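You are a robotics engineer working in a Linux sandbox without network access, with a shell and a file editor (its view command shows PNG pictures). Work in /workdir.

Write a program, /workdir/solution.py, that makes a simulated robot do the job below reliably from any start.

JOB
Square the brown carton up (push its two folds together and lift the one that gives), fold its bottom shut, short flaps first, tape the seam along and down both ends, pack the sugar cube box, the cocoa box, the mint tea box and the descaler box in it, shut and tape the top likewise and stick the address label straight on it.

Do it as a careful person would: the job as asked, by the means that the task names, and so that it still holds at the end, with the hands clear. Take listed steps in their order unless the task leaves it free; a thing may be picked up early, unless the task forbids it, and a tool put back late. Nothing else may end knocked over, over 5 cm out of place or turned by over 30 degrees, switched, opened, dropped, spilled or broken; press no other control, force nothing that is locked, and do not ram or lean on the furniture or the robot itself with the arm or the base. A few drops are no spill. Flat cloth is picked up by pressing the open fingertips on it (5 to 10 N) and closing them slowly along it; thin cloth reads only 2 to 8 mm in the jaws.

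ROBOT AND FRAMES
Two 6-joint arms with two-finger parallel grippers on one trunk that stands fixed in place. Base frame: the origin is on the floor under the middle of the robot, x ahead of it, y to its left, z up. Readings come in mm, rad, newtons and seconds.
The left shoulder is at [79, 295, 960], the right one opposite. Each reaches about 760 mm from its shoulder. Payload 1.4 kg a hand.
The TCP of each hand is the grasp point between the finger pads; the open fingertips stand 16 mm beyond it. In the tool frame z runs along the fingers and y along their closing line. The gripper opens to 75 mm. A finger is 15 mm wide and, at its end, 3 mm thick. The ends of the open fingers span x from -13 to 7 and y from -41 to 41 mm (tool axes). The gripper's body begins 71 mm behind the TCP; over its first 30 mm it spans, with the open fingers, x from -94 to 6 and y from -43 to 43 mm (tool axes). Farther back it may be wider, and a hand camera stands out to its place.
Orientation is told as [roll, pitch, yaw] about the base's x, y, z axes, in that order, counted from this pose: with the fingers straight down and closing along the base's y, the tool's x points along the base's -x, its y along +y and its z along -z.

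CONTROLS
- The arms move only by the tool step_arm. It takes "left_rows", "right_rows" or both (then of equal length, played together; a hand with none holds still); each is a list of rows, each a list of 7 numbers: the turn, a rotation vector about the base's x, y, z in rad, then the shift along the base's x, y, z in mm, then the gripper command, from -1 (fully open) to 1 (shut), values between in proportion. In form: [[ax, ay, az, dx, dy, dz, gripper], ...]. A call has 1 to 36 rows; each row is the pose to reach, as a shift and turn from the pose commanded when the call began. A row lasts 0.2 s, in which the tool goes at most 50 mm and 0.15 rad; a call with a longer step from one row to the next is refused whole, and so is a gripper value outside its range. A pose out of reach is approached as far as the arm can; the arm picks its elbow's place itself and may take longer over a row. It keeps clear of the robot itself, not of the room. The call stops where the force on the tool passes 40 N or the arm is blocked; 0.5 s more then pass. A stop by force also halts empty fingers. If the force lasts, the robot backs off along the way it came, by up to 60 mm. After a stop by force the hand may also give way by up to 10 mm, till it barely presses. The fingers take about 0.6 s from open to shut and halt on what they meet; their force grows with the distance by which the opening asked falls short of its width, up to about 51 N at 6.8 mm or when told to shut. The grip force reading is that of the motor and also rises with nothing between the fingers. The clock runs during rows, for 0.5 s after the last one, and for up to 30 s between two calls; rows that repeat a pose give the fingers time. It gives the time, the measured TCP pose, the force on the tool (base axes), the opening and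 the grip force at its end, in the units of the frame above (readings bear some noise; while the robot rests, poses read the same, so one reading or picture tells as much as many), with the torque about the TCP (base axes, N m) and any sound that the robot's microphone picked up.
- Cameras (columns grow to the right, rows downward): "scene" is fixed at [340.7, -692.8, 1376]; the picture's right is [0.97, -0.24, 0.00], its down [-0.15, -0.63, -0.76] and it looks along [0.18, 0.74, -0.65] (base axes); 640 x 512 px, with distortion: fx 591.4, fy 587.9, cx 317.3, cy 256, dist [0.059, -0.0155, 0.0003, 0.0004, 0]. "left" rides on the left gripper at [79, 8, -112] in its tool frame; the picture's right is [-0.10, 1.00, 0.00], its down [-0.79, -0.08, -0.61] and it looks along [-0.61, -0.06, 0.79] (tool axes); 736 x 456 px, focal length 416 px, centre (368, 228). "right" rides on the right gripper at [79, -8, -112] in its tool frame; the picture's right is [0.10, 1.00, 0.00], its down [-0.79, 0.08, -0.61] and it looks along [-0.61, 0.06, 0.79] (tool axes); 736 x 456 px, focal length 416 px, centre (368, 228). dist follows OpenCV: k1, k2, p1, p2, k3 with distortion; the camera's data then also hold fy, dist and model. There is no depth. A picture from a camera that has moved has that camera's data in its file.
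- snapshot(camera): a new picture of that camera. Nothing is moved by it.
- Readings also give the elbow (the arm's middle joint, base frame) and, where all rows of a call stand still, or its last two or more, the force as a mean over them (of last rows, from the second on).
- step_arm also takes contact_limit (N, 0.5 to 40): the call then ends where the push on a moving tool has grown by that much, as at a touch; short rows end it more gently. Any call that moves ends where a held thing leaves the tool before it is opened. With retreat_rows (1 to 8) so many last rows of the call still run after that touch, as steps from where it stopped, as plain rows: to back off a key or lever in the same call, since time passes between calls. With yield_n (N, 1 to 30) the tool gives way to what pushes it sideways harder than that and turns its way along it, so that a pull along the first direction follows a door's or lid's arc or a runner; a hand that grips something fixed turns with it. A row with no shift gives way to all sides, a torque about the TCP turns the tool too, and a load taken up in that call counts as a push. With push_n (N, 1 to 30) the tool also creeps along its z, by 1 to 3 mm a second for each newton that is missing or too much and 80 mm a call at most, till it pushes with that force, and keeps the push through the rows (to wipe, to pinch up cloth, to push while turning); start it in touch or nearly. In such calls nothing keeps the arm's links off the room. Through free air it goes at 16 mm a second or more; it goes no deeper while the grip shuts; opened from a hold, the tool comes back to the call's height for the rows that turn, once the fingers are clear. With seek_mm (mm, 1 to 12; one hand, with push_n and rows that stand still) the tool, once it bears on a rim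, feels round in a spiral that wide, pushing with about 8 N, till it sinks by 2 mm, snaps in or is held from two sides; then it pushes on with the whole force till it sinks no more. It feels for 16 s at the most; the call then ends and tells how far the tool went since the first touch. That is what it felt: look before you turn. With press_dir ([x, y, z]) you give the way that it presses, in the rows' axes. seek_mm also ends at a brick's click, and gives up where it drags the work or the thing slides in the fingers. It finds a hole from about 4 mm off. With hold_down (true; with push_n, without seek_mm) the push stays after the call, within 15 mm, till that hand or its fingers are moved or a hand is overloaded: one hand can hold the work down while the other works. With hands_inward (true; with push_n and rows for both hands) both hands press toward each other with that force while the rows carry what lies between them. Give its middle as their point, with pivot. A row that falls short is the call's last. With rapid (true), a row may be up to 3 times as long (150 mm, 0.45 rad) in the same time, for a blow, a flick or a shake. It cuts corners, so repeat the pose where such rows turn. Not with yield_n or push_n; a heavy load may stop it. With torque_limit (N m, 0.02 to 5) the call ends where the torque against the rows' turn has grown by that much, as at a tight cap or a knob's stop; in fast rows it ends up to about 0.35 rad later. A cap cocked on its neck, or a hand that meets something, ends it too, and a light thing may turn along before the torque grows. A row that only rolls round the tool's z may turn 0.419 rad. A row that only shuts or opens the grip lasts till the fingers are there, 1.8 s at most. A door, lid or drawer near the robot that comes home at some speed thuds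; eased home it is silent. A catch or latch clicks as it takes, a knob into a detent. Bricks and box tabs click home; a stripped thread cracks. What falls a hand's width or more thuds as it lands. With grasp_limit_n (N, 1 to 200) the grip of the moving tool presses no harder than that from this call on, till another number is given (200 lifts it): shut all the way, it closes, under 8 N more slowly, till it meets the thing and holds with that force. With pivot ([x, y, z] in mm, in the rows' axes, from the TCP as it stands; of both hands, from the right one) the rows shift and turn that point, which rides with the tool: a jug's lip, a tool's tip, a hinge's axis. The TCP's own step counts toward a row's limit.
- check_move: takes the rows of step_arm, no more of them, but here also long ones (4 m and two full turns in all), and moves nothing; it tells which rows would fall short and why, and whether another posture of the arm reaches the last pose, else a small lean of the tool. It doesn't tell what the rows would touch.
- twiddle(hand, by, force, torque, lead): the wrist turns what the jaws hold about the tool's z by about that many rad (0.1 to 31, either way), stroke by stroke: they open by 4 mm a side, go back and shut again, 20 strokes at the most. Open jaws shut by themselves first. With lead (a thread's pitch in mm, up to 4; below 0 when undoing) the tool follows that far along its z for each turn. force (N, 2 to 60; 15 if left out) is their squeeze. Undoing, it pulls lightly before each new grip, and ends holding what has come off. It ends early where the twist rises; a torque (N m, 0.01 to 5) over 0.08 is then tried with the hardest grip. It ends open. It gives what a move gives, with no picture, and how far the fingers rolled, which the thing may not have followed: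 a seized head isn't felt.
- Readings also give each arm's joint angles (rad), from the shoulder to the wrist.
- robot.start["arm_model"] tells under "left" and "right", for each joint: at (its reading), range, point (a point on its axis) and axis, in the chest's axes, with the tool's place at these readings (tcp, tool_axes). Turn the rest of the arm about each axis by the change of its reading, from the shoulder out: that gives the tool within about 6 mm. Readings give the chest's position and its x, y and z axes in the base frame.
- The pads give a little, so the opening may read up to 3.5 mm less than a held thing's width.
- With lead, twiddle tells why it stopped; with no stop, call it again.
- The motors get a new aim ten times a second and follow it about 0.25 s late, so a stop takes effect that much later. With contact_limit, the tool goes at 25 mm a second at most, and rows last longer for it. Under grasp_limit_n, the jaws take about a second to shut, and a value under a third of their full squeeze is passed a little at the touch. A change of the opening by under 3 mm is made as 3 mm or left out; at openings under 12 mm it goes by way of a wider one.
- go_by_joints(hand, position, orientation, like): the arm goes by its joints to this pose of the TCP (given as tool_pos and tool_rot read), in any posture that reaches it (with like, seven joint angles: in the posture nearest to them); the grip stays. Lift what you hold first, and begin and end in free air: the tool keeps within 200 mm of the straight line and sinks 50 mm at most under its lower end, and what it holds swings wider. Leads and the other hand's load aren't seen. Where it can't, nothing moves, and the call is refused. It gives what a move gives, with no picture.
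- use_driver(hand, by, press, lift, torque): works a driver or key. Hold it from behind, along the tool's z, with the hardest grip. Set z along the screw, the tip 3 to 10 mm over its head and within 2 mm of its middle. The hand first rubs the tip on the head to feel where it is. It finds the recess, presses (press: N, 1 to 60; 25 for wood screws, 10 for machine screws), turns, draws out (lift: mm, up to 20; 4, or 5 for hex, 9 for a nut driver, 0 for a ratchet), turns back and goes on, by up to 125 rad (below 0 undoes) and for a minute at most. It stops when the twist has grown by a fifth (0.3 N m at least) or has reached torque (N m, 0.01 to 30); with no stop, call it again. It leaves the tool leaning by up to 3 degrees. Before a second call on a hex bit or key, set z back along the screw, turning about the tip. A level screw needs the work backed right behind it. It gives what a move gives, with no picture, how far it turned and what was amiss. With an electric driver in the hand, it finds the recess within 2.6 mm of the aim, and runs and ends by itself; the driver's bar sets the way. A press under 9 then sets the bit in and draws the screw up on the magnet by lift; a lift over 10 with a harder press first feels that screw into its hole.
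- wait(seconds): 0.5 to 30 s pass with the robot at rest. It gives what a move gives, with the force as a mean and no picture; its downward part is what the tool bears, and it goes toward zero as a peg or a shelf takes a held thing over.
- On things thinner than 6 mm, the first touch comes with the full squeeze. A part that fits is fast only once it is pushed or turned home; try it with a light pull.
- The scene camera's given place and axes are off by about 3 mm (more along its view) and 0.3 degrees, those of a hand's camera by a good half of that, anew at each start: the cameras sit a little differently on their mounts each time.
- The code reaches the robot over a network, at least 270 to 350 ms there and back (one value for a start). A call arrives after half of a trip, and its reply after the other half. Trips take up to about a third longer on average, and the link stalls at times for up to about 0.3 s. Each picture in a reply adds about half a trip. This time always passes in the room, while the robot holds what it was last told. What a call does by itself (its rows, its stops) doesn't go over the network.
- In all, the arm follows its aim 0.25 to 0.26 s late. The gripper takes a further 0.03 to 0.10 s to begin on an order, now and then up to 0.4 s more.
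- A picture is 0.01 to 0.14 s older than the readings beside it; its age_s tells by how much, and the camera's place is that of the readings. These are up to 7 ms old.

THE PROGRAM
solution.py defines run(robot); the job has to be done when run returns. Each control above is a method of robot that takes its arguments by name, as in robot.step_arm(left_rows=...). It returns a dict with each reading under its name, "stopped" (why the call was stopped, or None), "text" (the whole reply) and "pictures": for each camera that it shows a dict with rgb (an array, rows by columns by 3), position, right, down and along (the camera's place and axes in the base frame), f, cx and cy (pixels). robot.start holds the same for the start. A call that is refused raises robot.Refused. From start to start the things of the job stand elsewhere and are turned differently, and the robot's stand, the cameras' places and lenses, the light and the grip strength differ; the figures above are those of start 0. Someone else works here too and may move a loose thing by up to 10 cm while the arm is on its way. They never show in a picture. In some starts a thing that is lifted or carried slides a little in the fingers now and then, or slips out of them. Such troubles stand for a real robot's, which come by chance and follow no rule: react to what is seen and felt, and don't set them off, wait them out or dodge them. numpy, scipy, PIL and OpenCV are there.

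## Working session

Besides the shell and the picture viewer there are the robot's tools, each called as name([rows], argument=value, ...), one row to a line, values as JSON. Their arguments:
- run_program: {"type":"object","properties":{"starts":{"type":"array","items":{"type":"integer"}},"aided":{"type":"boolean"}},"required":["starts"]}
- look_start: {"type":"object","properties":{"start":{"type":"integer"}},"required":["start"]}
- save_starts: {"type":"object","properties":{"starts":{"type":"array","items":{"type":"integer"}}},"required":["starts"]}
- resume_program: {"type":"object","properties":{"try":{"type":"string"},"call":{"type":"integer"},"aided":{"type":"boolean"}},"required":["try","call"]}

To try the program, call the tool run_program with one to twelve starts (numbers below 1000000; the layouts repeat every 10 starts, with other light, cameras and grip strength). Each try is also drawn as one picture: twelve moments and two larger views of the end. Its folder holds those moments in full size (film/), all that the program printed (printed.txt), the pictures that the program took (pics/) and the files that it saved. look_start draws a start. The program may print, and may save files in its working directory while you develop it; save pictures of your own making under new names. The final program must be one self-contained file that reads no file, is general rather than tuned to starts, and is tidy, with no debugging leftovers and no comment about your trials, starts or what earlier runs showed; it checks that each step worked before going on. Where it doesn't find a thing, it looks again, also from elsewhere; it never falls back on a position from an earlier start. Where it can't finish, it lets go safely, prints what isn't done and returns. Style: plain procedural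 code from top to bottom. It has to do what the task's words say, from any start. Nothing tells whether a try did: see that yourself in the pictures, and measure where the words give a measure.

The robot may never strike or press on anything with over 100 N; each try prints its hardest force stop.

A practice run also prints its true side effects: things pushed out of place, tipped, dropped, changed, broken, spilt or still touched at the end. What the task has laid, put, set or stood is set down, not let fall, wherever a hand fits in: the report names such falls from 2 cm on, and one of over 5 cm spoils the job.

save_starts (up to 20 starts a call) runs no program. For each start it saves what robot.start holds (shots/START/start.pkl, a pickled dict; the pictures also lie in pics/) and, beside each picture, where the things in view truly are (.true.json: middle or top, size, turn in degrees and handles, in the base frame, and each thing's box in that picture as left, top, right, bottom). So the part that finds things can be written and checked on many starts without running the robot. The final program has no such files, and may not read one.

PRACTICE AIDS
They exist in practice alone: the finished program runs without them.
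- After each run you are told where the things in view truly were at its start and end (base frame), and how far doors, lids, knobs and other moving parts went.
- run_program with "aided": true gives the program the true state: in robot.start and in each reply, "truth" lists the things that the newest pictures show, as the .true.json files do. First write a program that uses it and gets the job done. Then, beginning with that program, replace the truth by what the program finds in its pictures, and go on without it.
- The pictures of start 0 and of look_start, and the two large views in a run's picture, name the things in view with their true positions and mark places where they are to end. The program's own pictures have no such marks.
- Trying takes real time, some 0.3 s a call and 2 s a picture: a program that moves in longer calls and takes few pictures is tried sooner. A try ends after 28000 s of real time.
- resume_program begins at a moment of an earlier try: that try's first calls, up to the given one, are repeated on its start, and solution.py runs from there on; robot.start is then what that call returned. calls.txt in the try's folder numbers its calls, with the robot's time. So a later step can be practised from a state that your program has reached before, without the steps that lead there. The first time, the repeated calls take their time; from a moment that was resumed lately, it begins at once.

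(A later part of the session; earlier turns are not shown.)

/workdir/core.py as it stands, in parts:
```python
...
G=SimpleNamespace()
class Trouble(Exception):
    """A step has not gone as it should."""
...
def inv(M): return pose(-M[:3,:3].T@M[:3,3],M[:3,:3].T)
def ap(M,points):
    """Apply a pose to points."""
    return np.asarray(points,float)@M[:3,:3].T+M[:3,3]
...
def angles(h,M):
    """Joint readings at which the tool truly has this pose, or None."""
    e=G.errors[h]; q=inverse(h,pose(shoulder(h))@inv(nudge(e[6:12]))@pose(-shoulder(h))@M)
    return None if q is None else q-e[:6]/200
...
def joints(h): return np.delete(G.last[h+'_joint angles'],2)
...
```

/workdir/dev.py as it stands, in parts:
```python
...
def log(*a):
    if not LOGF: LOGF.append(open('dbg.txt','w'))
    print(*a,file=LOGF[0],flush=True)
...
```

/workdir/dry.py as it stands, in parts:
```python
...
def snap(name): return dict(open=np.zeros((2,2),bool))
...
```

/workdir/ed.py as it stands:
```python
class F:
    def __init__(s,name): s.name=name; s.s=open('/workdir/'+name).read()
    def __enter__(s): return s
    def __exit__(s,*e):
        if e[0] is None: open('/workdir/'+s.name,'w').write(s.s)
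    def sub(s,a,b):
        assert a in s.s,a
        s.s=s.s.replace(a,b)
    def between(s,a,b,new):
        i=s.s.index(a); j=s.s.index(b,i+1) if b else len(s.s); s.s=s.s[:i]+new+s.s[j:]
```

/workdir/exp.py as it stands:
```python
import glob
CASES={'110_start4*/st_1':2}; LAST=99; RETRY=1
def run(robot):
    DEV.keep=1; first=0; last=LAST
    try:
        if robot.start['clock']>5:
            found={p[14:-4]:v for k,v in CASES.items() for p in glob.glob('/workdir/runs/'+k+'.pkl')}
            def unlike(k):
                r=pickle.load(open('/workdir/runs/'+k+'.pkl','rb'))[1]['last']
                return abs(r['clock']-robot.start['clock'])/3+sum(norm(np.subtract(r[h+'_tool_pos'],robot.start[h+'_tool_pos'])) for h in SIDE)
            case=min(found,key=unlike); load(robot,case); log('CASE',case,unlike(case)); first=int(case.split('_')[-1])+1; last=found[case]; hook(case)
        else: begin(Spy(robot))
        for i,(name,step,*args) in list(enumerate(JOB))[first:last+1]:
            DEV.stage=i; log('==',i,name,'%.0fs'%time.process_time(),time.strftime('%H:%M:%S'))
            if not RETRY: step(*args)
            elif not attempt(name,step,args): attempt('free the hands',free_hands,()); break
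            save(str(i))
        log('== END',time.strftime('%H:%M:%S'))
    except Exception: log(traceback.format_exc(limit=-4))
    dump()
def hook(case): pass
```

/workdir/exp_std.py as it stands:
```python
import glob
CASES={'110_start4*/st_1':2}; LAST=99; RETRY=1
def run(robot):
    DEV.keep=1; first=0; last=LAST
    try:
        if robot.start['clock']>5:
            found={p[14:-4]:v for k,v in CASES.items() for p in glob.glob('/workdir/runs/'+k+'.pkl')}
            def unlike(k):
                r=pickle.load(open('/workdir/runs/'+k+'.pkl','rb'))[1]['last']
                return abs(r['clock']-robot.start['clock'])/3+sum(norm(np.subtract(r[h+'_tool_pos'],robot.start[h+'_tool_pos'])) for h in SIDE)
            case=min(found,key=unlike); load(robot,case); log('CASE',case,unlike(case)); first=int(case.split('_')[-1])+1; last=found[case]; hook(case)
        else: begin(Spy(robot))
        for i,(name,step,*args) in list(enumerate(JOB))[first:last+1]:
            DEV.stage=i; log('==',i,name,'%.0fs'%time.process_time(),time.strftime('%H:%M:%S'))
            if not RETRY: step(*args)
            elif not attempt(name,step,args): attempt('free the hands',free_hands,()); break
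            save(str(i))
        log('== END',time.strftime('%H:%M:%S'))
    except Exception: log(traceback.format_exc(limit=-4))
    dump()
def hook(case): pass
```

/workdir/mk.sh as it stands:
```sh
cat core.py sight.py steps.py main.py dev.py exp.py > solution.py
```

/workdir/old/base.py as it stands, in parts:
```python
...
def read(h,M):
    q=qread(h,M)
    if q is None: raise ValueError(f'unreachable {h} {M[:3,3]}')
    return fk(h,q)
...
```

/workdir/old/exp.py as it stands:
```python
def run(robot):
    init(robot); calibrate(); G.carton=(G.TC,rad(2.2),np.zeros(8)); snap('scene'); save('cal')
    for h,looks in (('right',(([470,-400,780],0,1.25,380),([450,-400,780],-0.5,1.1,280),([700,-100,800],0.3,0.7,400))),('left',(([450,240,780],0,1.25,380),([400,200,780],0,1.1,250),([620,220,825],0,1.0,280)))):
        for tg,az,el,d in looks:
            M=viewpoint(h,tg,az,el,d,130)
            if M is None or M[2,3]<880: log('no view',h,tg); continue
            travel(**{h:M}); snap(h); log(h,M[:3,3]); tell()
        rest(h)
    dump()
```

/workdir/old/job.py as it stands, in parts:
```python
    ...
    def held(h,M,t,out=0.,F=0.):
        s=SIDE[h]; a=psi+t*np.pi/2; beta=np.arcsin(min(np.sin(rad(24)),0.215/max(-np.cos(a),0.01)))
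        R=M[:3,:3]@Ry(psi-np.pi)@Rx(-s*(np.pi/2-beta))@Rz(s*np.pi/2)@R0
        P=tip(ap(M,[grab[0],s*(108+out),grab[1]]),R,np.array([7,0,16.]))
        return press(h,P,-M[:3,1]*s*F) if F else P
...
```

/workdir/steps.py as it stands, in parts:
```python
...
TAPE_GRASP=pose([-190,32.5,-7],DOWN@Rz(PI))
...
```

run_program(starts=[60,61,62,63,64,65,66,67,68,69], aided=true)

```text
start 60: the program ran to its end; ended at 1656 s after 628 calls; force stops 0; side effects: none; picture: runs/142_start60/film.png
truly, at the start (base frame, mm): brown carton middle [504.0, -58.0, 752.0], turned -106.0 degrees; sugar cube box middle [401.0, 209.0, 768.0], turned -18.0 degrees; brown carton inside top [461.0, -46.0, 828.0], turned -106.0 degrees; cocoa box middle [410.0, 299.0, 770.0], turned -9.0 degrees; mint tea box middle [548.0, 166.0, 770.0], turned -7.0 degrees; descaler box middle [545.0, 283.0, 765.0], turned -19.0 degrees; address label middle [659.0, 215.0, 825.0], turned -108.0 degrees; brown carton front bottom flap middle [418.0, -33.0, 752.0], turned to 0.0 degrees (shut 90.0, open 0.0); brown carton left bottom flap middle [431.0, -6.0, 758.0], turned to 0.0 degrees (shut 90.0, open 0.0); brown carton back bottom flap middle [376.0, -177.0, 761.0], turned to 0.0 degrees (shut 90.0, open 0.0); brown carton right bottom flap middle [372.0, -207.0, 754.0], turned to -0.0 degrees (shut 90.0, open 0.0); brown carton left wall middle [512.0, -29.0, 758.0], turned to 2.0 degrees (shut 90.0, open 0.0); brown carton back wall middle [462.0, -202.0, 761.0], turned to 178.0 degrees (shut 90.0, open 0.0); brown carton right wall middle [453.0, -231.0, 754.0], turned to 2.0 degrees (shut 90.0, open 0.0); brown carton left top flap middle [594.0, -53.0, 758.0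], turned to 0.0 degrees (shut 90.0, open 0.0); brown carton front top flap middle [589.0, -83.0, 752.0], turned to 0.0 degrees (shut 90.0, open 0.0)
truly, at the end (base frame, mm): brown carton middle [539.0, -51.0, 802.0], turned -42.0 degrees; address label middle [463.0, -137.0, 855.0], turned -131.0 degrees; teal t-shirt middle [488.0, 542.0, 799.0], its own corners (two of the hem, then the upper outer ends) [[495.0, 450.0, 758.0], [470.0, 553.0, 757.0], [612.0, 462.0, 767.0], [428.0, 475.0, 756.0]], the middle of its top edge [519.0, 651.0, 759.0], 12% lying open; kit crate middle [510.0, 551.0, 792.0], turned 0.0 degrees; red tape gun middle [506.0, -404.0, 779.0], turned -5.0 degrees
truly, parts that move: brown carton front bottom flap turns from 90 (shut) to 0 (open) degrees: 0 at the start, -1 to 90.5 on the way, 90 at the end; brown carton left bottom flap turns from 90 (shut) to 0 (open) degrees: 0 at the start, 0 to 160.2 on the way, 89.7 at the end; brown carton back bottom flap turns from 90 (shut) to 0 (open) degrees: 0 at the start, 0 to 90.6 on the way, 90 at the end; brown carton right bottom flap turns from 90 (shut) to 0 (open) degrees: -0 at the start, -0 to 163.3 on the way, 89.7 at the end; brown carton left wall turns from 90 (shut) to 0 (open) degrees: 2 at the start, 2 to 135 on the way, 89.2 at the end; brown carton back wall turns from 90 (shut) to 0 (open) degrees: 178 at the start, 45 to 178 on the way, 90.8 at the end; brown carton right wall turns from 90 (shut) to 0 (open) degrees: 2 at the start, 2 to 135 on the way, 89.2 at the end; brown carton left top flap turns from 90 (shut) to 0 (open) degrees: 0 at the start, -121.6 to 132.1 on the way, 89.8 at the end

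start 61: the program ran to its end; ended at 648 s after 242 calls; force stops 0; side effects: none; picture: runs/142_start61/film.png
truly, at the start (base frame, mm): sugar cube box middle [404.0, 217.0, 768.0], turned -25.0 degrees; brown carton inside top [485.0, 19.0, 828.0], turned -111.0 degrees; cocoa box middle [395.0, 318.0, 770.0], turned 11.0 degrees; mint tea box middle [541.0, 225.0, 770.0], turned 28.0 degrees; descaler box middle [549.0, 333.0, 765.0], turned -4.0 degrees; address label middle [646.0, 283.0, 825.0], turned -89.0 degrees; brown carton back bottom flap middle [390.0, -106.0, 761.0], turned to 0.0 degrees (shut 90.0, open 0.0); brown carton right bottom flap middle [383.0, -135.0, 754.0], turned to -0.0 degrees (shut 90.0, open 0.0); brown carton front bottom flap middle [443.0, 35.0, 752.0], turned to 0.0 degrees (shut 90.0, open 0.0); brown carton back wall middle [473.0, -137.0, 761.0], turned to 178.0 degrees (shut 90.0, open 0.0); brown carton left bottom flap middle [458.0, 61.0, 758.0], turned to 0.0 degrees (shut 90.0, open 0.0); brown carton right wall middle [463.0, -165.0, 754.0], turned to 2.0 degrees (shut 90.0, open 0.0); brown carton left wall middle [537.0, 31.0, 758.0], turned to 2.0 degrees (shut 90.0, open 0.0); brown carton back top flap middle [556.0, -169.0, 761.0], turned to 0.0 degrees (shut 90.0, open 0.0); brown carton front top flap middle [610.0, -28.0, 752.0], turned to 0.0 degrees (shut 90.0, open 0.0); brown carton left top flap middle [617.0, 1.0, 758.0], turned to 0.0 degrees (shut 90.0, open 0.0)
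truly, at the end (base frame, mm): brown carton middle [442.0, -144.0, 876.0], turned -39.0 degrees; sugar cube box middle [404.0, 217.0, 768.0], turned -25.0 degrees; cocoa box middle [395.0, 318.0, 770.0], turned 11.0 degrees; mint tea box middle [541.0, 225.0, 770.0], turned 28.0 degrees; descaler box middle [549.0, 333.0, 765.0], turned -4.0 degrees; address label middle [646.0, 283.0, 825.0], turned -89.0 degrees; teal t-shirt middle [487.0, 593.0, 799.0], its own corners (two of the hem, then the upper outer ends) [[495.0, 500.0, 758.0], [469.0, 603.0, 757.0], [611.0, 512.0, 767.0], [428.0, 525.0, 756.0]], the middle of its top edge [519.0, 701.0, 759.0], 12% lying open; kit crate middle [510.0, 601.0, 792.0], turned 0.0 degrees; brown carton front bottom flap middle [458.0, -124.0, 955.0], turned to 43.3 degrees (shut 90.0, open 0.0)
truly, parts that move: brown carton back bottom flap turns from 90 (shut) to 0 (open) degrees: 0 at the start, 0 to 76.8 on the way, 43 at the end; brown carton right bottom flap turns from 90 (shut) to 0 (open) degrees: -0 at the start, -0 to 162.9 on the way, 99.3 at the end; brown carton front bottom flap turns from 90 (shut) to 0 (open) degrees: 0 at the start, -0.7 to 77.4 on the way, 43.3 at the end; brown carton back wall turns from 90 (shut) to 0 (open) degrees: 178 at the start, 45 to 178 on the way, 92.5 at the end; brown carton left bottom flap turns from 90 (shut) to 0 (open) degrees: 0 at the start, 0 to 164.1 on the way, 99.9 at the end; brown carton right wall turns from 90 (shut) to 0 (open) degrees: 2 at the start, 2 to 135 on the way, 87.5 at the end; brown carton left wall turns from 90 (shut) to 0 (open) degrees: 2 at the start, 2 to 135 on the way, 87.5 at the end; brown carton back top flap turns from 90 (shut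) to 0 (open) degrees: 0 at the start, 0 to 0.7 on the way, 0.1 at the end
Could not tape the seam: a move was cut short (stopped in row 6 (right hand): the held thing left the tool; the commanded pose is now the measured one).
Could not tape the seam: a pose is out of reach of the right arm.
Could not tape the seam: a pose is out of reach of the right arm.
Could not tape the seam: a pose is out of reach of the right arm.

start 62: the program ran to its end; ended at 1645 s after 606 calls; force stops 0; side effects: none; picture: runs/142_start62/film.png
truly, at the start (base frame, mm): brown carton middle [455.0, 44.0, 752.0], turned -90.0 degrees; sugar cube box middle [360.0, 244.0, 768.0], turned 0.0 degrees; brown carton inside top [410.0, 44.0, 828.0], turned -90.0 degrees; cocoa box middle [360.0, 344.0, 770.0], turned 0.0 degrees; mint tea box middle [485.0, 244.0, 770.0], turned 0.0 degrees; descaler box middle [485.0, 344.0, 765.0], turned 0.0 degrees; address label middle [614.0, 269.0, 825.0], turned -90.0 degrees; brown carton front bottom flap middle [366.0, 44.0, 752.0], turned to 0.0 degrees (shut 90.0, open 0.0); brown carton left bottom flap middle [370.0, 74.0, 758.0], turned to 0.0 degrees (shut 90.0, open 0.0); brown carton back bottom flap middle [366.0, -106.0, 761.0], turned to 0.0 degrees (shut 90.0, open 0.0); brown carton right bottom flap middle [370.0, -136.0, 754.0], turned to -0.0 degrees (shut 90.0, open 0.0); brown carton left wall middle [455.0, 74.0, 758.0], turned to 2.0 degrees (shut 90.0, open 0.0); brown carton back wall middle [455.0, -106.0, 761.0], turned to 178.0 degrees (shut 90.0, open 0.0); teal t-shirt middle [438.0, 592.0, 799.0], its own corners (two of the hem, then the upper outer ends) [[445.0, 500.0, 758.0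], [420.0, 603.0, 757.0], [562.0, 512.0, 767.0], [378.0, 525.0, 756.0]], the middle of its top edge [469.0, 701.0, 759.0], 12% lying open; brown carton right wall middle [455.0, -136.0, 754.0], turned to 2.0 degrees (shut 90.0, open 0.0); kit crate middle [460.0, 601.0, 792.0], turned 0.0 degrees
truly, at the end (base frame, mm): brown carton middle [573.0, -54.0, 802.0], turned -38.0 degrees; sugar cube box middle [466.0, -114.0, 775.0], turned -40.0 degrees; cocoa box middle [514.0, -66.0, 777.0], turned -39.0 degrees; mint tea box middle [586.0, -117.0, 777.0], turned -42.0 degrees; descaler box middle [537.0, -171.0, 772.0], turned -40.0 degrees; address label middle [614.0, 269.0, 825.0], turned -90.0 degrees; teal t-shirt middle [438.0, 592.0, 799.0], its own corners (two of the hem, then the upper outer ends) [[445.0, 500.0, 758.0], [420.0, 603.0, 757.0], [562.0, 512.0, 767.0], [378.0, 525.0, 756.0]], the middle of its top edge [469.0, 701.0, 759.0], 12% lying open; kit crate middle [460.0, 601.0, 792.0], turned 0.0 degrees
truly, parts that move: brown carton front bottom flap turns from 90 (shut) to 0 (open) degrees: 0 at the start, -1.3 to 90.6 on the way, 90 at the end; brown carton left bottom flap turns from 90 (shut) to 0 (open) degrees: 0 at the start, 0 to 162.6 on the way, 89.7 at the end; brown carton back bottom flap turns from 90 (shut) to 0 (open) degrees: 0 at the start, 0 to 90.6 on the way, 90 at the end; brown carton right bottom flap turns from 90 (shut) to 0 (open) degrees: -0 at the start, -0 to 164.5 on the way, 89.7 at the end; brown carton left wall turns from 90 (shut) to 0 (open) degrees: 2 at the start, 2 to 135 on the way, 89.1 at the end; brown carton back wall turns from 90 (shut) to 0 (open) degrees: 178 at the start, 45 to 178 on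 the way, 90.9 at the end; brown carton right wall turns from 90 (shut) to 0 (open) degrees: 2 at the start, 2 to 135 on the way, 89.1 at the end; brown carton right top flap turns from 90 (shut) to 0 (open) degrees: -0 at the start, -86.4 to 132.3 on the way, 87.1 at the end
Could not tape the seam: the tape did not run off in one piece.
Could not tape the seam: a move was cut short (stopped in row 5 (right hand): the held thing left the tool; the commanded pose is now the measured one).
Could not tape the seam: a pose is out of reach of the right arm.
Could not tape the seam: a pose is out of reach of the right arm.
Could not tape the seam: a pose is out of reach of the right arm.

start 63: the program ran to its end; ended at 492 s after 172 calls; force stops 0; side effects: none; picture: runs/142_start63/film.png
truly, at the start (base frame, mm): brown carton middle [481.0, -40.0, 752.0], turned -99.0 degrees; sugar cube box middle [356.0, 161.0, 768.0], turned -14.0 degrees; brown carton inside top [437.0, -33.0, 828.0], turned -99.0 degrees; cocoa box middle [366.0, 269.0, 770.0], turned -18.0 degrees; mint tea box middle [470.0, 143.0, 770.0], turned -1.0 degrees; descaler box middle [480.0, 221.0, 765.0], turned 7.0 degrees; address label middle [599.0, 174.0, 825.0], turned -95.0 degrees; brown carton front bottom flap middle [393.0, -27.0, 752.0], turned to 0.0 degrees (shut 90.0, open 0.0); brown carton left bottom flap middle [401.0, 3.0, 758.0], turned to 0.0 degrees (shut 90.0, open 0.0); brown carton back bottom flap middle [370.0, -175.0, 761.0], turned to 0.0 degrees (shut 90.0, open 0.0); brown carton right bottom flap middle [370.0, -205.0, 754.0], turned to -0.0 degrees (shut 90.0, open 0.0); brown carton left wall middle [485.0, -10.0, 758.0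], turned to 2.0 degrees (shut 90.0, open 0.0); brown carton back wall middle [458.0, -188.0, 761.0], turned to 178.0 degrees (shut 90.0, open 0.0); brown carton right wall middle [454.0, -218.0, 754.0], turned to 2.0 degrees (shut 90.0, open 0.0); teal t-shirt middle [438.0, 492.0, 799.0], its own corners (two of the hem, then the upper outer ends) [[445.0, 400.0, 758.0], [420.0, 503.0, 757.0], [561.0, 412.0, 767.0], [378.0, 425.0, 756.0]], the middle of its top edge [469.0, 601.0, 759.0], 12% lying open; kit crate middle [460.0, 501.0, 792.0], turned 0.0 degrees
truly, at the end (base frame, mm): brown carton middle [487.0, -54.0, 752.0], turned -91.0 degrees; sugar cube box middle [356.0, 161.0, 768.0], turned -14.0 degrees; brown carton inside top [443.0, -53.0, 828.0], turned -91.0 degrees; cocoa box middle [366.0, 269.0, 770.0], turned -18.0 degrees; descaler box middle [480.0, 221.0, 765.0], turned 7.0 degrees; address label middle [599.0, 174.0, 825.0], turned -95.0 degrees; teal t-shirt middle [438.0, 492.0, 799.0], its own corners (two of the hem, then the upper outer ends) [[445.0, 400.0, 758.0], [420.0, 503.0, 757.0], [561.0, 412.0, 767.0], [378.0, 425.0, 756.0]], the middle of its top edge [469.0, 601.0, 759.0], 12% lying open; kit crate middle [460.0, 501.0, 792.0], turned 0.0 degrees; brown carton right bottom flap middle [400.0, -177.0, 826.0], turned to 0.0 degrees (shut 90.0, open 0.0); red tape gun middle [480.0, -420.0, 779.0], turned 5.0 degrees; brown carton back bottom flap middle [398.0, -88.0, 901.0], turned to 0.0 degrees (shut 90.0, open 0.0); brown carton right wall middle [485.0, -179.0, 826.0], turned to 76.3 degrees (shut 90.0, open 0.0)
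truly, parts that move: brown carton front bottom flap turns from 90 (shut) to 0 (open) degrees: 0 at the start, 0 to 0.1 on the way, -0 at the end; brown carton left bottom flap turns from 90 (shut) to 0 (open) degrees: 0 at the start, 0 to 0 on the way, 0 at the end; brown carton back bottom flap turns from 90 (shut) to 0 (open) degrees: 0 at the start, 0 to 0 on the way, 0 at the end; brown carton right bottom flap turns from 90 (shut) to 0 (open) degrees: -0 at the start, -0 to -0 on the way, 0 at the end; brown carton left wall turns from 90 (shut) to 0 (open) degrees: 2 at the start, 2 to 135 on the way, 76.3 at the end; brown carton back wall turns from 90 (shut) to 0 (open) degrees: 178 at the start, 45 to 178 on the way, 103.7 at the end; brown carton right wall turns from 90 (shut) to 0 (open) degrees: 2 at the start, 2 to 135 on the way, 76.3 at the end; brown carton back top flap turns from 90 (shut) to 0 (open) degrees: 0 at the start, 0 to 0 on the way, 0 at the end
Could not turn the bottom up: the carton is not where it was.
Could not turn the bottom up: the carton is not where it was.
Could not turn the bottom up: the carton is not where it was.
Could not turn the bottom up: the carton is not where it was.

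start 64: the program ran to its end; ended at 1909 s after 686 calls; force stops 0; side effects: none; picture: runs/142_start64/film.png
truly, at the start (base frame, mm): brown carton middle [405.0, -56.0, 752.0], turned -90.0 degrees; sugar cube box middle [310.0, 144.0, 768.0], turned 0.0 degrees; brown carton inside top [360.0, -56.0, 828.0], turned -90.0 degrees; cocoa box middle [310.0, 244.0, 770.0], turned 0.0 degrees; mint tea box middle [435.0, 144.0, 770.0], turned 0.0 degrees; descaler box middle [435.0, 244.0, 765.0], turned 0.0 degrees; address label middle [564.0, 169.0, 825.0], turned -90.0 degrees; brown carton front bottom flap middle [316.0, -56.0, 752.0], turned to 0.0 degrees (shut 90.0, open 0.0); brown carton left bottom flap middle [320.0, -26.0, 758.0], turned to 0.0 degrees (shut 90.0, open 0.0); brown carton back bottom flap middle [316.0, -206.0, 761.0], turned to 0.0 degrees (shut 90.0, open 0.0); brown carton left wall middle [405.0, -26.0, 758.0], turned to 2.0 degrees (shut 90.0, open 0.0); brown carton back wall middle [405.0, -206.0, 761.0], turned to 178.0 degrees (shut 90.0, open 0.0); brown carton right bottom flap middle [320.0, -236.0, 754.0], turned to -0.0 degrees (shut 90.0, open 0.0); brown carton right wall middle [405.0, -236.0, 754.0], turned to 2.0 degrees (shut 90.0, open 0.0); brown carton left top flap middle [490.0, -26.0, 758.0], turned to 0.0 degrees (shut 90.0, open 0.0); brown carton front top flap middle [494.0, -56.0, 752.0], turned to 0.0 degrees (shut 90.0, open 0.0)
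truly, at the end (base frame, mm): brown carton middle [542.0, -66.0, 802.0], turned -42.0 degrees; address label middle [466.0, -150.0, 855.0], turned -133.0 degrees; teal t-shirt middle [388.0, 492.0, 799.0], its own corners (two of the hem, then the upper outer ends) [[395.0, 400.0, 758.0], [370.0, 503.0, 757.0], [511.0, 412.0, 767.0], [328.0, 425.0, 756.0]], the middle of its top edge [419.0, 601.0, 759.0], 12% lying open; kit crate middle [410.0, 501.0, 792.0], turned 0.0 degrees; red tape gun middle [441.0, -439.0, 779.0], turned 0.0 degrees
truly, parts that move: brown carton front bottom flap turns from 90 (shut) to 0 (open) degrees: 0 at the start, -0.8 to 90.5 on the way, 90 at the end; brown carton left bottom flap turns from 90 (shut) to 0 (open) degrees: 0 at the start, 0 to 160.2 on the way, 89.7 at the end; brown carton back bottom flap turns from 90 (shut) to 0 (open) degrees: 0 at the start, 0 to 90.6 on the way, 90 at the end; brown carton left wall turns from 90 (shut) to 0 (open) degrees: 2 at the start, 2 to 135 on the way, 89.2 at the end; brown carton back wall turns from 90 (shut) to 0 (open) degrees: 178 at the start, 45 to 178 on the way, 90.8 at the end; brown carton right bottom flap turns from 90 (shut) to 0 (open) degrees: -0 at the start, -0 to 165.8 on the way, 89.7 at the end; brown carton right wall turns from 90 (shut) to 0 (open) degrees: 2 at the start, 2 to 135 on the way, 89.2 at the end; brown carton left top flap turns from 90 (shut) to 0 (open) degrees: 0 at the start, -120.1 to 132.1 on the way, 89.8 at the end

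start 65: the program ran to its end; ended at 1817 s after 668 calls; force stops 0; side effects: none; picture: runs/142_start65/film.png
truly, at the start (base frame, mm): brown carton middle [508.0, -119.0, 752.0], turned -74.0 degrees; sugar cube box middle [424.0, 153.0, 768.0], turned 20.0 degrees; brown carton inside top [465.0, -131.0, 828.0], turned -74.0 degrees; cocoa box middle [412.0, 259.0, 770.0], turned -13.0 degrees; mint tea box middle [537.0, 156.0, 770.0], turned -15.0 degrees; descaler box middle [534.0, 264.0, 765.0], turned -2.0 degrees; address label middle [668.0, 182.0, 825.0], turned -69.0 degrees; brown carton left bottom flap middle [418.0, -113.0, 758.0], turned to 0.0 degrees (shut 90.0, open 0.0); brown carton front bottom flap middle [423.0, -143.0, 752.0], turned to 0.0 degrees (shut 90.0, open 0.0); brown carton left wall middle [500.0, -90.0, 758.0], turned to 2.0 degrees (shut 90.0, open 0.0); brown carton back bottom flap middle [464.0, -287.0, 761.0], turned to 0.0 degrees (shut 90.0, open 0.0); brown carton right bottom flap middle [477.0, -315.0, 754.0], turned to -0.0 degrees (shut 90.0, open 0.0); brown carton back wall middle [550.0, -263.0, 761.0], turned to 178.0 degrees (shut 90.0, open 0.0); brown carton left top flap middle [582.0, -66.0, 758.0], turned to 0.0 degrees (shut 90.0, open 0.0); brown carton front top flap middle [594.0, -94.0, 752.0], turned to 0.0 degrees (shut 90.0, open 0.0); brown carton right wall middle [558.0, -292.0, 754.0], turned to 2.0 degrees (shut 90.0, open 0.0)
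truly, at the end (base frame, mm): brown carton middle [540.0, -56.0, 802.0], turned -42.0 degrees; address label middle [469.0, -140.0, 856.0], turned -133.0 degrees; teal t-shirt middle [488.0, 492.0, 799.0], its own corners (two of the hem, then the upper outer ends) [[495.0, 400.0, 758.0], [470.0, 503.0, 757.0], [611.0, 412.0, 767.0], [428.0, 425.0, 756.0]], the middle of its top edge [519.0, 601.0, 759.0], 12% lying open; kit crate middle [510.0, 501.0, 792.0], turned 0.0 degrees; red tape gun middle [498.0, -463.0, 779.0], turned 2.0 degrees
truly, parts that move: brown carton left bottom flap turns from 90 (shut) to 0 (open) degrees: 0 at the start, 0 to 159.7 on the way, 89.7 at the end; brown carton front bottom flap turns from 90 (shut) to 0 (open) degrees: 0 at the start, -0.1 to 90.5 on the way, 90 at the end; brown carton left wall turns from 90 (shut) to 0 (open) degrees: 2 at the start, 2 to 135 on the way, 89.3 at the end; brown carton back bottom flap turns from 90 (shut) to 0 (open) degrees: 0 at the start, 0 to 90.5 on the way, 90 at the end; brown carton right bottom flap turns from 90 (shut) to 0 (open) degrees: -0 at the start, -0 to 161.3 on the way, 89.7 at the end; brown carton back wall turns from 90 (shut) to 0 (open) degrees: 178 at the start, 45 to 178 on the way, 90.7 at the end; brown carton left top flap turns from 90 (shut) to 0 (open) degrees: 0 at the start, -112.5 to 132.1 on the way, 89.8 at the end; brown carton front top flap turns from 90 (shut) to 0 (open) degrees: 0 at the start, -0.2 to 90.3 on the way, 90.2 at the end

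start 66: the program ran to its end; ended at 1817 s after 678 calls; force stops 0; side effects: none; picture: runs/142_start66/film.png
truly, at the start (base frame, mm): brown carton middle [404.0, -16.0, 752.0], turned -71.0 degrees; sugar cube box middle [374.0, 192.0, 768.0], turned -26.0 degrees; brown carton inside top [362.0, -31.0, 828.0], turned -71.0 degrees; cocoa box middle [349.0, 291.0, 770.0], turned 20.0 degrees; mint tea box middle [482.0, 179.0, 770.0], turned -5.0 degrees; descaler box middle [480.0, 288.0, 765.0], turned -7.0 degrees; address label middle [618.0, 214.0, 825.0], turned -84.0 degrees; brown carton left bottom flap middle [314.0, -16.0, 758.0], turned to 0.0 degrees (shut 90.0, open 0.0); brown carton front bottom flap middle [320.0, -46.0, 752.0], turned to 0.0 degrees (shut 90.0, open 0.0); brown carton left wall middle [394.0, 12.0, 758.0], turned to 2.0 degrees (shut 90.0, open 0.0); brown carton back bottom flap middle [370.0, -187.0, 761.0], turned to 0.0 degrees (shut 90.0, open 0.0); brown carton left top flap middle [474.0, 41.0, 758.0], turned to 0.0 degrees (shut 90.0, open 0.0); brown carton front top flap middle [488.0, 13.0, 752.0], turned to 0.0 degrees (shut 90.0, open 0.0); brown carton back wall middle [454.0, -157.0, 761.0], turned to 178.0 degrees (shut 90.0, open 0.0); brown carton right bottom flap middle [384.0, -214.0, 754.0], turned to -0.0 degrees (shut 90.0, open 0.0); teal t-shirt middle [438.0, 542.0, 799.0], its own corners (two of the hem, then the upper outer ends) [[445.0, 450.0, 758.0], [420.0, 553.0, 757.0], [562.0, 462.0, 767.0], [378.0, 475.0, 756.0]], the middle of its top edge [469.0, 651.0, 759.0], 12% lying open
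truly, at the end (base frame, mm): brown carton middle [565.0, -53.0, 802.0], turned -38.0 degrees; address label middle [494.0, -143.0, 856.0], turned -128.0 degrees; teal t-shirt middle [438.0, 542.0, 799.0], its own corners (two of the hem, then the upper outer ends) [[445.0, 450.0, 758.0], [420.0, 553.0, 757.0], [562.0, 462.0, 767.0], [378.0, 475.0, 756.0]], the middle of its top edge [469.0, 651.0, 759.0], 12% lying open; kit crate middle [460.0, 551.0, 792.0], turned 0.0 degrees; red tape gun middle [467.0, -390.0, 779.0], turned 0.0 degrees
truly, parts that move: brown carton left bottom flap turns from 90 (shut) to 0 (open) degrees: 0 at the start, 0 to 164.7 on the way, 89.7 at the end; brown carton front bottom flap turns from 90 (shut) to 0 (open) degrees: 0 at the start, -0.4 to 90.6 on the way, 90 at the end; brown carton left wall turns from 90 (shut) to 0 (open) degrees: 2 at the start, 2 to 135 on the way, 89.1 at the end; brown carton back bottom flap turns from 90 (shut) to 0 (open) degrees: 0 at the start, 0 to 90.6 on the way, 90 at the end; brown carton left top flap turns from 90 (shut) to 0 (open) degrees: 0 at the start, -114.8 to 132.1 on the way, 89.8 at the end; brown carton front top flap turns from 90 (shut) to 0 (open) degrees: 0 at the start, -0.2 to 90.3 on the way, 90.1 at the end; brown carton back wall turns from 90 (shut) to 0 (open) degrees: 178 at the start, 45 to 178 on the way, 90.9 at the end; brown carton right bottom flap turns from 90 (shut) to 0 (open) degrees: -0 at the start, -0 to 165.8 on the way, 89.7 at the end
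solution.py:1387: UserWarning: Optimal rotation is not uniquely or poorly defined for the given sets of vectors.
  A=P[idx]; B=np.array([t[keys[i]]['centre'] for i in idx]); R,_=Rotation.align_vectors(B-B.mean(0),A-A.mean(0))

start 67: the program ran to its end; ended at 1666 s after 621 calls; force stops 0; side effects: none; picture: runs/142_start67/film.png
truly, at the start (base frame, mm): sugar cube box middle [405.0, 127.0, 768.0], turned 2.0 degrees; brown carton inside top [484.0, -26.0, 828.0], turned -98.0 degrees; cocoa box middle [400.0, 220.0, 770.0], turned -14.0 degrees; mint tea box middle [521.0, 132.0, 770.0], turned -21.0 degrees; descaler box middle [526.0, 240.0, 765.0], turned 16.0 degrees; address label middle [688.0, 152.0, 825.0], turned -100.0 degrees; brown carton back bottom flap middle [419.0, -168.0, 761.0], turned to 0.0 degrees (shut 90.0, open 0.0); brown carton left bottom flap middle [448.0, 9.0, 758.0], turned to 0.0 degrees (shut 90.0, open 0.0); brown carton right bottom flap middle [418.0, -199.0, 754.0], turned to -0.0 degrees (shut 90.0, open 0.0); brown carton front bottom flap middle [440.0, -20.0, 752.0], turned to 0.0 degrees (shut 90.0, open 0.0); teal t-shirt middle [487.0, 493.0, 799.0], its own corners (two of the hem, then the upper outer ends) [[495.0, 400.0, 758.0], [469.0, 503.0, 757.0], [611.0, 412.0, 767.0], [428.0, 425.0, 756.0]], the middle of its top edge [519.0, 601.0, 759.0], 12% lying open; brown carton back wall middle [507.0, -181.0, 761.0], turned to 178.0 degrees (shut 90.0, open 0.0); brown carton left wall middle [532.0, -3.0, 758.0], turned to 2.0 degrees (shut 90.0, open 0.0); brown carton right wall middle [502.0, -211.0, 754.0], turned to 2.0 degrees (shut 90.0, open 0.0); kit crate middle [510.0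, 501.0, 792.0], turned 0.0 degrees; brown carton left top flap middle [616.0, -15.0, 758.0], turned to 0.0 degrees (shut 90.0, open 0.0)
truly, at the end (base frame, mm): brown carton middle [573.0, -26.0, 802.0], turned -40.0 degrees; sugar cube box middle [466.0, -84.0, 775.0], turned -43.0 degrees; cocoa box middle [512.0, -37.0, 777.0], turned -42.0 degrees; mint tea box middle [590.0, -87.0, 777.0], turned -44.0 degrees; descaler box middle [540.0, -138.0, 772.0], turned -41.0 degrees; address label middle [688.0, 152.0, 825.0], turned -100.0 degrees; teal t-shirt middle [487.0, 493.0, 799.0], its own corners (two of the hem, then the upper outer ends) [[495.0, 400.0, 758.0], [469.0, 503.0, 757.0], [611.0, 412.0, 767.0], [428.0, 425.0, 756.0]], the middle of its top edge [519.0, 601.0, 759.0], 12% lying open; kit crate middle [510.0, 501.0, 792.0], turned 0.0 degrees; red tape gun middle [566.0, -465.0, 779.0], turned 60.0 degrees
truly, parts that move: brown carton back bottom flap turns from 90 (shut) to 0 (open) degrees: 0 at the start, -0.2 to 90.6 on the way, 90 at the end; brown carton left bottom flap turns from 90 (shut) to 0 (open) degrees: 0 at the start, 0 to 159.3 on the way, 89.7 at the end; brown carton right bottom flap turns from 90 (shut) to 0 (open) degrees: -0 at the start, -0 to 163.7 on the way, 89.7 at the end; brown carton front bottom flap turns from 90 (shut) to 0 (open) degrees: 0 at the start, -0.1 to 90.5 on the way, 90 at the end; brown carton back wall turns from 90 (shut) to 0 (open) degrees: 178 at the start, 45 to 178 on the way, 90.8 at the end; brown carton left wall turns from 90 (shut) to 0 (open) degrees: 2 at the start, 2 to 135 on the way, 89.2 at the end; brown carton right wall turns from 90 (shut) to 0 (open) degrees: 2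 at the start, 2 to 135 on the way, 89.2 at the end; brown carton left top flap turns from 90 (shut) to 0 (open) degrees: 0 at the start, -117.1 to 132.1 on the way, 86.7 at the end
Could not pack the sugar cube box: the sugar cube box is not where it was.
Could not tape the seam: a move was cut short (stopped in row 6 (right hand): the held thing left the tool; the commanded pose is now the measured one).
Could not tape the seam: a pose is out of reach of the right arm.
Could not tape the seam: a pose is out of reach of the right arm.
Could not tape the seam: a pose is out of reach of the right arm.

start 68: the program ran to its end; ended at 1818 s after 646 calls; force stops 0; side effects: none; picture: runs/142_start68/film.png
truly, at the start (base frame, mm): brown carton middle [417.0, -5.0, 752.0], turned -76.0 degrees; sugar cube box middle [326.0, 263.0, 768.0], turned -11.0 degrees; brown carton inside top [374.0, -16.0, 828.0], turned -76.0 degrees; cocoa box middle [288.0, 351.0, 770.0], turned 13.0 degrees; mint tea box middle [460.0, 238.0, 770.0], turned 13.0 degrees; descaler box middle [415.0, 369.0, 765.0], turned -14.0 degrees; address label middle [554.0, 250.0, 825.0], turned -87.0 degrees; brown carton left bottom flap middle [327.0, 3.0, 758.0], turned to 0.0 degrees (shut 90.0, open 0.0); brown carton front bottom flap middle [331.0, -27.0, 752.0], turned to 0.0 degrees (shut 90.0, open 0.0); brown carton left wall middle [410.0, 24.0, 758.0], turned to 2.0 degrees (shut 90.0, open 0.0); brown carton back bottom flap middle [368.0, -172.0, 761.0], turned to 0.0 degrees (shut 90.0, open 0.0); brown carton right bottom flap middle [379.0, -200.0, 754.0], turned to -0.0 degrees (shut 90.0, open 0.0); brown carton left top flap middle [492.0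, 45.0, 758.0], turned to 0.0 degrees (shut 90.0, open 0.0); brown carton back wall middle [454.0, -150.0, 761.0], turned to 178.0 degrees (shut 90.0, open 0.0); brown carton front top flap middle [503.0, 17.0, 752.0], turned to 0.0 degrees (shut 90.0, open 0.0); brown carton right wall middle [461.0, -180.0, 754.0], turned to 2.0 degrees (shut 90.0, open 0.0)
truly, at the end (base frame, mm): brown carton middle [556.0, -32.0, 802.0], turned -39.0 degrees; address label middle [488.0, -120.0, 856.0], turned -129.0 degrees; teal t-shirt middle [388.0, 592.0, 799.0], its own corners (two of the hem, then the upper outer ends) [[395.0, 500.0, 758.0], [370.0, 603.0, 757.0], [512.0, 512.0, 767.0], [328.0, 525.0, 756.0]], the middle of its top edge [419.0, 701.0, 759.0], 12% lying open; kit crate middle [410.0, 601.0, 792.0], turned 0.0 degrees
truly, parts that move: brown carton left bottom flap turns from 90 (shut) to 0 (open) degrees: 0 at the start, 0 to 158.3 on the way, 89.7 at the end; brown carton front bottom flap turns from 90 (shut) to 0 (open) degrees: 0 at the start, -1.2 to 90.5 on the way, 90 at the end; brown carton left wall turns from 90 (shut) to 0 (open) degrees: 2 at the start, 2 to 135 on the way, 89.2 at the end; brown carton back bottom flap turns from 90 (shut) to 0 (open) degrees: 0 at the start, 0 to 90.5 on the way, 90 at the end; brown carton right bottom flap turns from 90 (shut) to 0 (open) degrees: -0 at the start, -0 to 162 on the way, 89.7 at the end; brown carton left top flap turns from 90 (shut) to 0 (open) degrees: 0 at the start, -121.4 to 132.1 on the way, 89.8 at the end; brown carton back wall turns from 90 (shut) to 0 (open) degrees: 178 at the start, 45 to 178 on the way, 90.8 at the end; brown carton front top flap turns from 90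 (shut) to 0 (open) degrees: 0 at the start, -1 to 90.3 on the way, 90.1 at the end

start 69: the program ran to its end; ended at 740 s after 274 calls; force stops 0; side effects: none; picture: runs/142_start69/film.png
truly, at the start (base frame, mm): brown carton middle [457.0, -44.0, 752.0], turned -97.0 degrees; sugar cube box middle [348.0, 178.0, 768.0], turned -21.0 degrees; brown carton inside top [412.0, -38.0, 828.0], turned -97.0 degrees; cocoa box middle [351.0, 278.0, 770.0], turned 5.0 degrees; mint tea box middle [507.0, 197.0, 770.0], turned -14.0 degrees; descaler box middle [509.0, 302.0, 765.0], turned 36.0 degrees; address label middle [631.0, 236.0, 825.0], turned -85.0 degrees; brown carton left bottom flap middle [376.0, -3.0, 758.0], turned to 0.0 degrees (shut 90.0, open 0.0); brown carton front bottom flap middle [368.0, -32.0, 752.0], turned to 0.0 degrees (shut 90.0, open 0.0); brown carton back bottom flap middle [349.0, -181.0, 761.0], turned to 0.0 degrees (shut 90.0, open 0.0); brown carton left wall middle [460.0, -14.0, 758.0], turned to 2.0 degrees (shut 90.0, open 0.0); brown carton right bottom flap middle [349.0, -211.0, 754.0], turned to -0.0 degrees (shut 90.0, open 0.0); brown carton back wall middle [437.0, -192.0, 761.0], turned to 178.0 degrees (shut 90.0, open 0.0); brown carton right wall middle [433.0, -223.0, 754.0], turned to 2.0 degrees (shut 90.0, open 0.0); brown carton left top flap middle [545.0, -25.0, 758.0], turned to 0.0 degrees (shut 90.0, open 0.0); brown carton front top flap middle [545.0, -55.0, 752.0], turned to 0.0 degrees (shut 90.0, open 0.0)
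truly, at the end (base frame, mm): brown carton middle [424.0, 430.0, 900.0], turned 0.0 degrees; sugar cube box middle [347.0, 177.0, 768.0], turned -22.0 degrees; brown carton inside top [424.0, 412.0, 813.0], turned 0.0 degrees; cocoa box middle [350.0, 267.0, 770.0], turned 10.0 degrees; mint tea box middle [550.0, 205.0, 770.0], turned -27.0 degrees; descaler box middle [508.0, 297.0, 765.0], turned 17.0 degrees; address label middle [631.0, 236.0, 825.0], turned -85.0 degrees; brown carton left wall middle [321.0, 378.0, 843.0], turned to 87.4 degrees (shut 90.0, open 0.0); brown carton left top flap middle [321.0, 315.0, 899.0], turned to 0.5 degrees (shut 90.0, open 0.0); brown carton left bottom flap middle [358.0, 411.0, 816.0], turned to 96.8 degrees (shut 90.0, open 0.0); brown carton front top flap middle [424.0, 364.0, 959.0], turned to -0.6 degrees (shut 90.0, open 0.0); teal t-shirt middle [427.0, 551.0, 792.0], its own corners (two of the hem, then the upper outer ends) [[445.0, 449.0, 757.0], [420.0, 553.0, 756.0], [565.0, 469.0, 768.0], [378.0, 475.0, 756.0]], the middle of its top edge [469.0, 652.0, 760.0], 13% lying open; kit crate middle [460.0, 551.0, 792.0], turned 0.0 degrees; brown carton right bottom flap middle [496.0, 408.0, 814.0], turned to 97.9 degrees (shut 90.0, open 0.0); brown carton back wall middle [431.0, 327.0, 786.0], turned to 92.6 degrees (shut 90.0, open 0.0); brown carton back top flap middle [431.0, 261.0, 845.0], turned to 1.2 degrees (shut 90.0, open 0.0)
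truly, parts that move: brown carton left bottom flap turns from 90 (shut) to 0 (open) degrees: 0 at the start, 0 to 162.9 on the way, 96.8 at the end; brown carton front bottom flap turns from 90 (shut) to 0 (open) degrees: 0 at the start, -61.8 to 77.3 on the way, -21.9 at the end; brown carton back bottom flap turns from 90 (shut) to 0 (open) degrees: 0 at the start, 0 to 76.9 on the way, 42 at the end; brown carton left wall turns from 90 (shut) to 0 (open) degrees: 2 at the start, 2 to 135 on the way, 87.4 at the end; brown carton right bottom flap turns from 90 (shut) to 0 (open) degrees: -0 at the start, -0 to 165.1 on the way, 97.9 at the end; brown carton back wall turns from 90 (shut) to 0 (open) degrees: 178 at the start, 45 to 178 on the way, 92.6 at the end; brown carton right wall turns from 90 (shut) to 0 (open) degrees: 2 at the start, 2 to 135 on the way, 87.4 at the end; brown carton left top flap turns from 90 (shut) to 0 (open) degrees: 0 at the start, 0 to 0.5 on the way, 0.5 at the end
Could not tape the seam: the tape does not catch on the carton.
Could not tape the seam: the carton is not to be seen.
Could not tape the seam: the carton is not to be seen.
Could not tape the seam: the carton is not to be seen.
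```

```bash
cd /workdir; for k in 61 62 67; do grep -B4 -A2 "^#.*left the tool" runs/142_start$k/dbg.txt | cut -c1-210; done; grep -h "far tail\|sounds" runs/142*/dbg.txt | cut -c1-120 | paste - - | sed 's/rip/r/g' | head -30
```

```text
#214 t=590 R [ 499.8 -433.5  771.5] e=[-0.8 -0.3 -0.5] F=[-0.2  0.2  1. ] w=49.8; 
#215 t=592 R [ 499.3 -433.   768.7] e=[-1.4  0.3 -3.3] F=[-0.2  0.3  1.7] w=21.7; 
#216 t=594 R [ 499.7 -432.5  805. ] e=[-1.1  0.9 -7. ] F=[ 3.6 -0.3 -5.8] w=21.7; 
  route right 2 14 lack 0 
#217 t=597 R [ 583.4 -389.9  922.6] e=[ -53.1 -210.8 -267.8] F=[-0.2  0.3 -0.9] w=0.0; ['stopped in row 6 (right hand): the held thing left the tool; the commanded pose is now the measured one']
TROUBLE a move was cut short (stopped in row 6 (right hand): the held thing left the tool; the commanded pose is now the measured one) [('tape', 1202), ('run_gun', 1168), ('travel', 305)]
#218 t=598 R [ 583.9 -390.   922.7] e=[ 0.4 -0.1  0.2] F=[1.1 0.2 0.9] w=0.0; 
#578 t=1588 R [ 475.4 -424.2  770.8] e=[-0.9  0.1 -1.2] F=[ 2.5 -0.3 -0.5] w=49.8; 
#579 t=1590 R [ 474.6 -424.2  770.6] e=[-1.8  0.  -1.4] F=[-0.7  0.4 -0.1] w=21.8; 
#580 t=1592 R [ 476.  -423.9  809.7] e=[-0.5  0.4 -2.2] F=[-1.1  1.  -6.9] w=21.8; 
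  route right 2 18 lack 0 
#581 t=1596 R [ 550.2 -391.2  933.6] e=[-119.7 -189.3 -183.7] F=[-0.3 -0.1  0.4] w=0.0; ['stopped in row 5 (right hand): the held thing left the tool; the commanded pose is now the measured one']
TROUBLE a move was cut short (stopped in row 5 (right hand): the held thing left the tool; the commanded pose is now the measured one) [('tape', 1202), ('run_gun', 1168), ('travel', 305)]
#582 t=1597 R [ 550.1 -391.5  933.7] e=[-0.1 -0.3  0.1] F=[0.3 0.1 0.3] w=0.0; 
#591 t=1615 R [ 498.7 -514.9  769.9] e=[-0.2 -0.4 -2.1] F=[ 4.8 -2.7  0.6] w=50.0; 
#592 t=1617 R [ 499.6 -514.1  771.3] e=[ 0.7  0.5 -0.7] F=[ 1.6 -1.2  0. ] w=22.0; 
#593 t=1619 R [ 501.2 -514.6  808.5] e=[ 2.2  0.  -3.5] F=[-0.2 -0.2 -7.5] w=22.0; 
  route right 1 9 lack 1 
#594 t=1622 R [ 579.8 -463.   885.7] e=[ -84.7 -283.8 -231.1] F=[-2.   0.9 -0.7] w=0.0; ['stopped in row 6 (right hand): the held thing left the tool; the commanded pose is now the measured one']
TROUBLE a move was cut short (stopped in row 6 (right hand): the held thing left the tool; the commanded pose is now the measured one) [('tape', 1202), ('run_gun', 1168), ('travel', 305)]
#595 t=1623 R [ 579.9 -463.   886.2] e=[ 0.1 -0.   0.5] F=[ 2.2 -2.2  1. ] w=0.0; 
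  sounds [' r, r', ' r r r r, r r, r r, r', ' r, r r ']	  far tail 60
  sounds [' r, r', ' r r r r, r r, r r, r r', ' r, r r ']	  far tail 80
  sounds [' r r r', ' r r r r, r r, r r, r r', ' r ']	  far tail 40
  sounds [' r r r', ' r r r r, r r, r r, r r', ' r r ']	  far tail 60
  sounds [' r, r r', ' r r r r, r r, r r r r', ' r r ']	  far tail 60
  sounds [' r, r r', ' r r r r r r, r r, r r', ' r, r ']	  far tail 80
  sounds [' r, r', ' r r r r, r r, r r, r', ' r, r ']	  far tail 44
  sounds [' r, r r', ' r r r r, r r, r r, r', ' r, r r ']	  far tail 80
  sounds [' r, r r', ' r r r r, r r, r r, r r', ' r r ']	  far tail 60
  sounds [' r, r r', ' r r r r, r, r r r, r r', ' r, r r ']	  far tail 80
  sounds [' r, r r', ' r r r r r, r r, r r', ' r, r r ']	  far tail 64
  sounds [' r r r', ' r r r r, r r, r r, r r', ' r r ']	  far tail 64
  sounds [' r, r', ' r r r r, r r, r r, r', ' r r ']	  far tail 80
```

```bash
cd /workdir; grep SAVED runs/142_start61/dbg.txt | tail -2; grep SAVED runs/142_start67/dbg.txt | tail -2; cp exp_std.py exp.py; python3 - <<'E'
from ed import F
s=open('exp.py').read()
import re
s=re.sub(r"CASES=.*\n","CASES={'142_start61/st_8':9}; LAST=99; RETRY=0\n",s,1)
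s=s.replace("def hook(case): pass","""def hook(case):
    global play
    real=play
    def play(paths,openings={},**o):
        if G.held['right'] and len(paths.get('right',[]))>12:
            for P in paths['right'][:9]:
                g=P@inv(TAPE_GRASP); log('  ROW',P[:3,3],'roller',g[:3,3],'end',ap(g,[-295,32,0]),np.round(angles('right',P),2).tolist())
            for P in paths['right'][:9]:
                real({'right':[P]}); log('   q',np.round(joints('right'),2).tolist(),G.last['right_wrist_torque']); snap('right'); snap('scene')
            raise Trouble('end')
        real(paths,openings,**o)""")
open('exp.py','w').write(s)
E
sh mk.sh
```

```text
SAVED 7 call 188
SAVED 8 call 205
SAVED 19 call 569
SAVED 20 call 569<stdin>:4: DeprecationWarning: 'count' is passed as positional argument
```

resume_program(try="142_start61", call=205, aided=true)

```text
start 61: the program ran to its end; ended at 616 s after 40 calls; force stops 0; side effects: parcel gun is still touched; picture: runs/143_start61/film.png
truly, at the start (base frame, mm): sugar cube box middle [404.0, 217.0, 768.0], turned -25.0 degrees; brown carton inside top [485.0, 19.0, 828.0], turned -111.0 degrees; cocoa box middle [395.0, 318.0, 770.0], turned 11.0 degrees; mint tea box middle [541.0, 225.0, 770.0], turned 28.0 degrees; descaler box middle [549.0, 333.0, 765.0], turned -4.0 degrees; address label middle [646.0, 283.0, 825.0], turned -89.0 degrees; brown carton back bottom flap middle [390.0, -106.0, 761.0], turned to 0.0 degrees (shut 90.0, open 0.0); brown carton right bottom flap middle [383.0, -135.0, 754.0], turned to -0.0 degrees (shut 90.0, open 0.0); brown carton front bottom flap middle [443.0, 35.0, 752.0], turned to 0.0 degrees (shut 90.0, open 0.0); brown carton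 back wall middle [473.0, -137.0, 761.0], turned to 178.0 degrees (shut 90.0, open 0.0); brown carton left bottom flap middle [458.0, 61.0, 758.0], turned to 0.0 degrees (shut 90.0, open 0.0); brown carton right wall middle [463.0, -165.0, 754.0], turned to 2.0 degrees (shut 90.0, open 0.0); brown carton left wall middle [537.0, 31.0, 758.0], turned to 2.0 degrees (shut 90.0, open 0.0); brown carton back top flap middle [556.0, -169.0, 761.0], turned to 0.0 degrees (shut 90.0, open 0.0); brown carton front top flap middle [610.0, -28.0, 752.0], turned to 0.0 degrees (shut 90.0, open 0.0); brown carton left top flap middle [617.0, 1.0, 758.0], turned to 0.0 degrees (shut 90.0, open 0.0)
truly, at the end (base frame, mm): brown carton middle [442.0, -144.0, 876.0], turned -39.0 degrees; sugar cube box middle [404.0, 217.0, 768.0], turned -25.0 degrees; cocoa box middle [395.0, 318.0, 770.0], turned 11.0 degrees; mint tea box middle [541.0, 225.0, 770.0], turned 28.0 degrees; descaler box middle [549.0, 333.0, 765.0], turned -4.0 degrees; address label middle [646.0, 283.0, 825.0], turned -89.0 degrees; red tape gun middle [600.0, -314.0, 953.0], turned 84.0 degrees; brown carton right wall middle [576.0, -154.0, 876.0], turned to 87.5 degrees (shut 90.0, open 0.0); brown carton right bottom flap middle [547.0, -129.0, 917.0], turned to 99.3 degrees (shut 90.0, open 0.0); brown carton front bottom flap middle [458.0, -124.0, 955.0], turned to 43.3 degrees (shut 90.0, open 0.0); brown carton right top flap middle [576.0, -154.0, 792.0], turned to 0.0 degrees (shut 90.0, open 0.0); brown carton back bottom flap middle [527.0, -49.0, 955.0], turned to 43.0 degrees (shut 90.0, open 0.0); teal t-shirt middle [487.0, 593.0, 799.0], its own corners (two of the hem, then the upper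 outer ends) [[495.0, 500.0, 758.0], [469.0, 603.0, 757.0], [611.0, 512.0, 767.0], [428.0, 525.0, 756.0]], the middle of its top edge [519.0, 701.0, 759.0], 12% lying open; brown carton front top flap middle [442.0, -144.0, 788.0], turned to 0.7 degrees (shut 90.0, open 0.0); brown carton back wall middle [544.0, -29.0, 876.0], turned to 92.5 degrees (shut 90.0, open 0.0); brown carton left bottom flap middle [438.0, -44.0, 917.0], turned to 99.9 degrees (shut 90.0, open 0.0)
truly, parts that move: brown carton back bottom flap turns from 90 (shut) to 0 (open) degrees: 0 at the start, 0 to 76.8 on the way, 43 at the end; brown carton right bottom flap turns from 90 (shut) to 0 (open) degrees: -0 at the start, -0 to 162.9 on the way, 99.3 at the end; brown carton front bottom flap turns from 90 (shut) to 0 (open) degrees: 0 at the start, -0.7 to 77.4 on the way, 43.3 at the end; brown carton back wall turns from 90 (shut) to 0 (open) degrees: 178 at the start, 45 to 178 on the way, 92.5 at the end; brown carton left bottom flap turns from 90 (shut) to 0 (open) degrees: 0 at the start, 0 to 164.1 on the way, 99.9 at the end; brown carton right wall turns from 90 (shut) to 0 (open) degrees: 2 at the start, 2 to 135 on the way, 87.5 at the end; brown carton left wall turns from 90 (shut) to 0 (open) degrees: 2 at the start, 2 to 135 on the way, 87.5 at the end; brown carton back top flap turns from 90 (shut) to 0 (open) degrees: 0 at the start, 0 to 0.7 on the way, 0.1 at the end
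```

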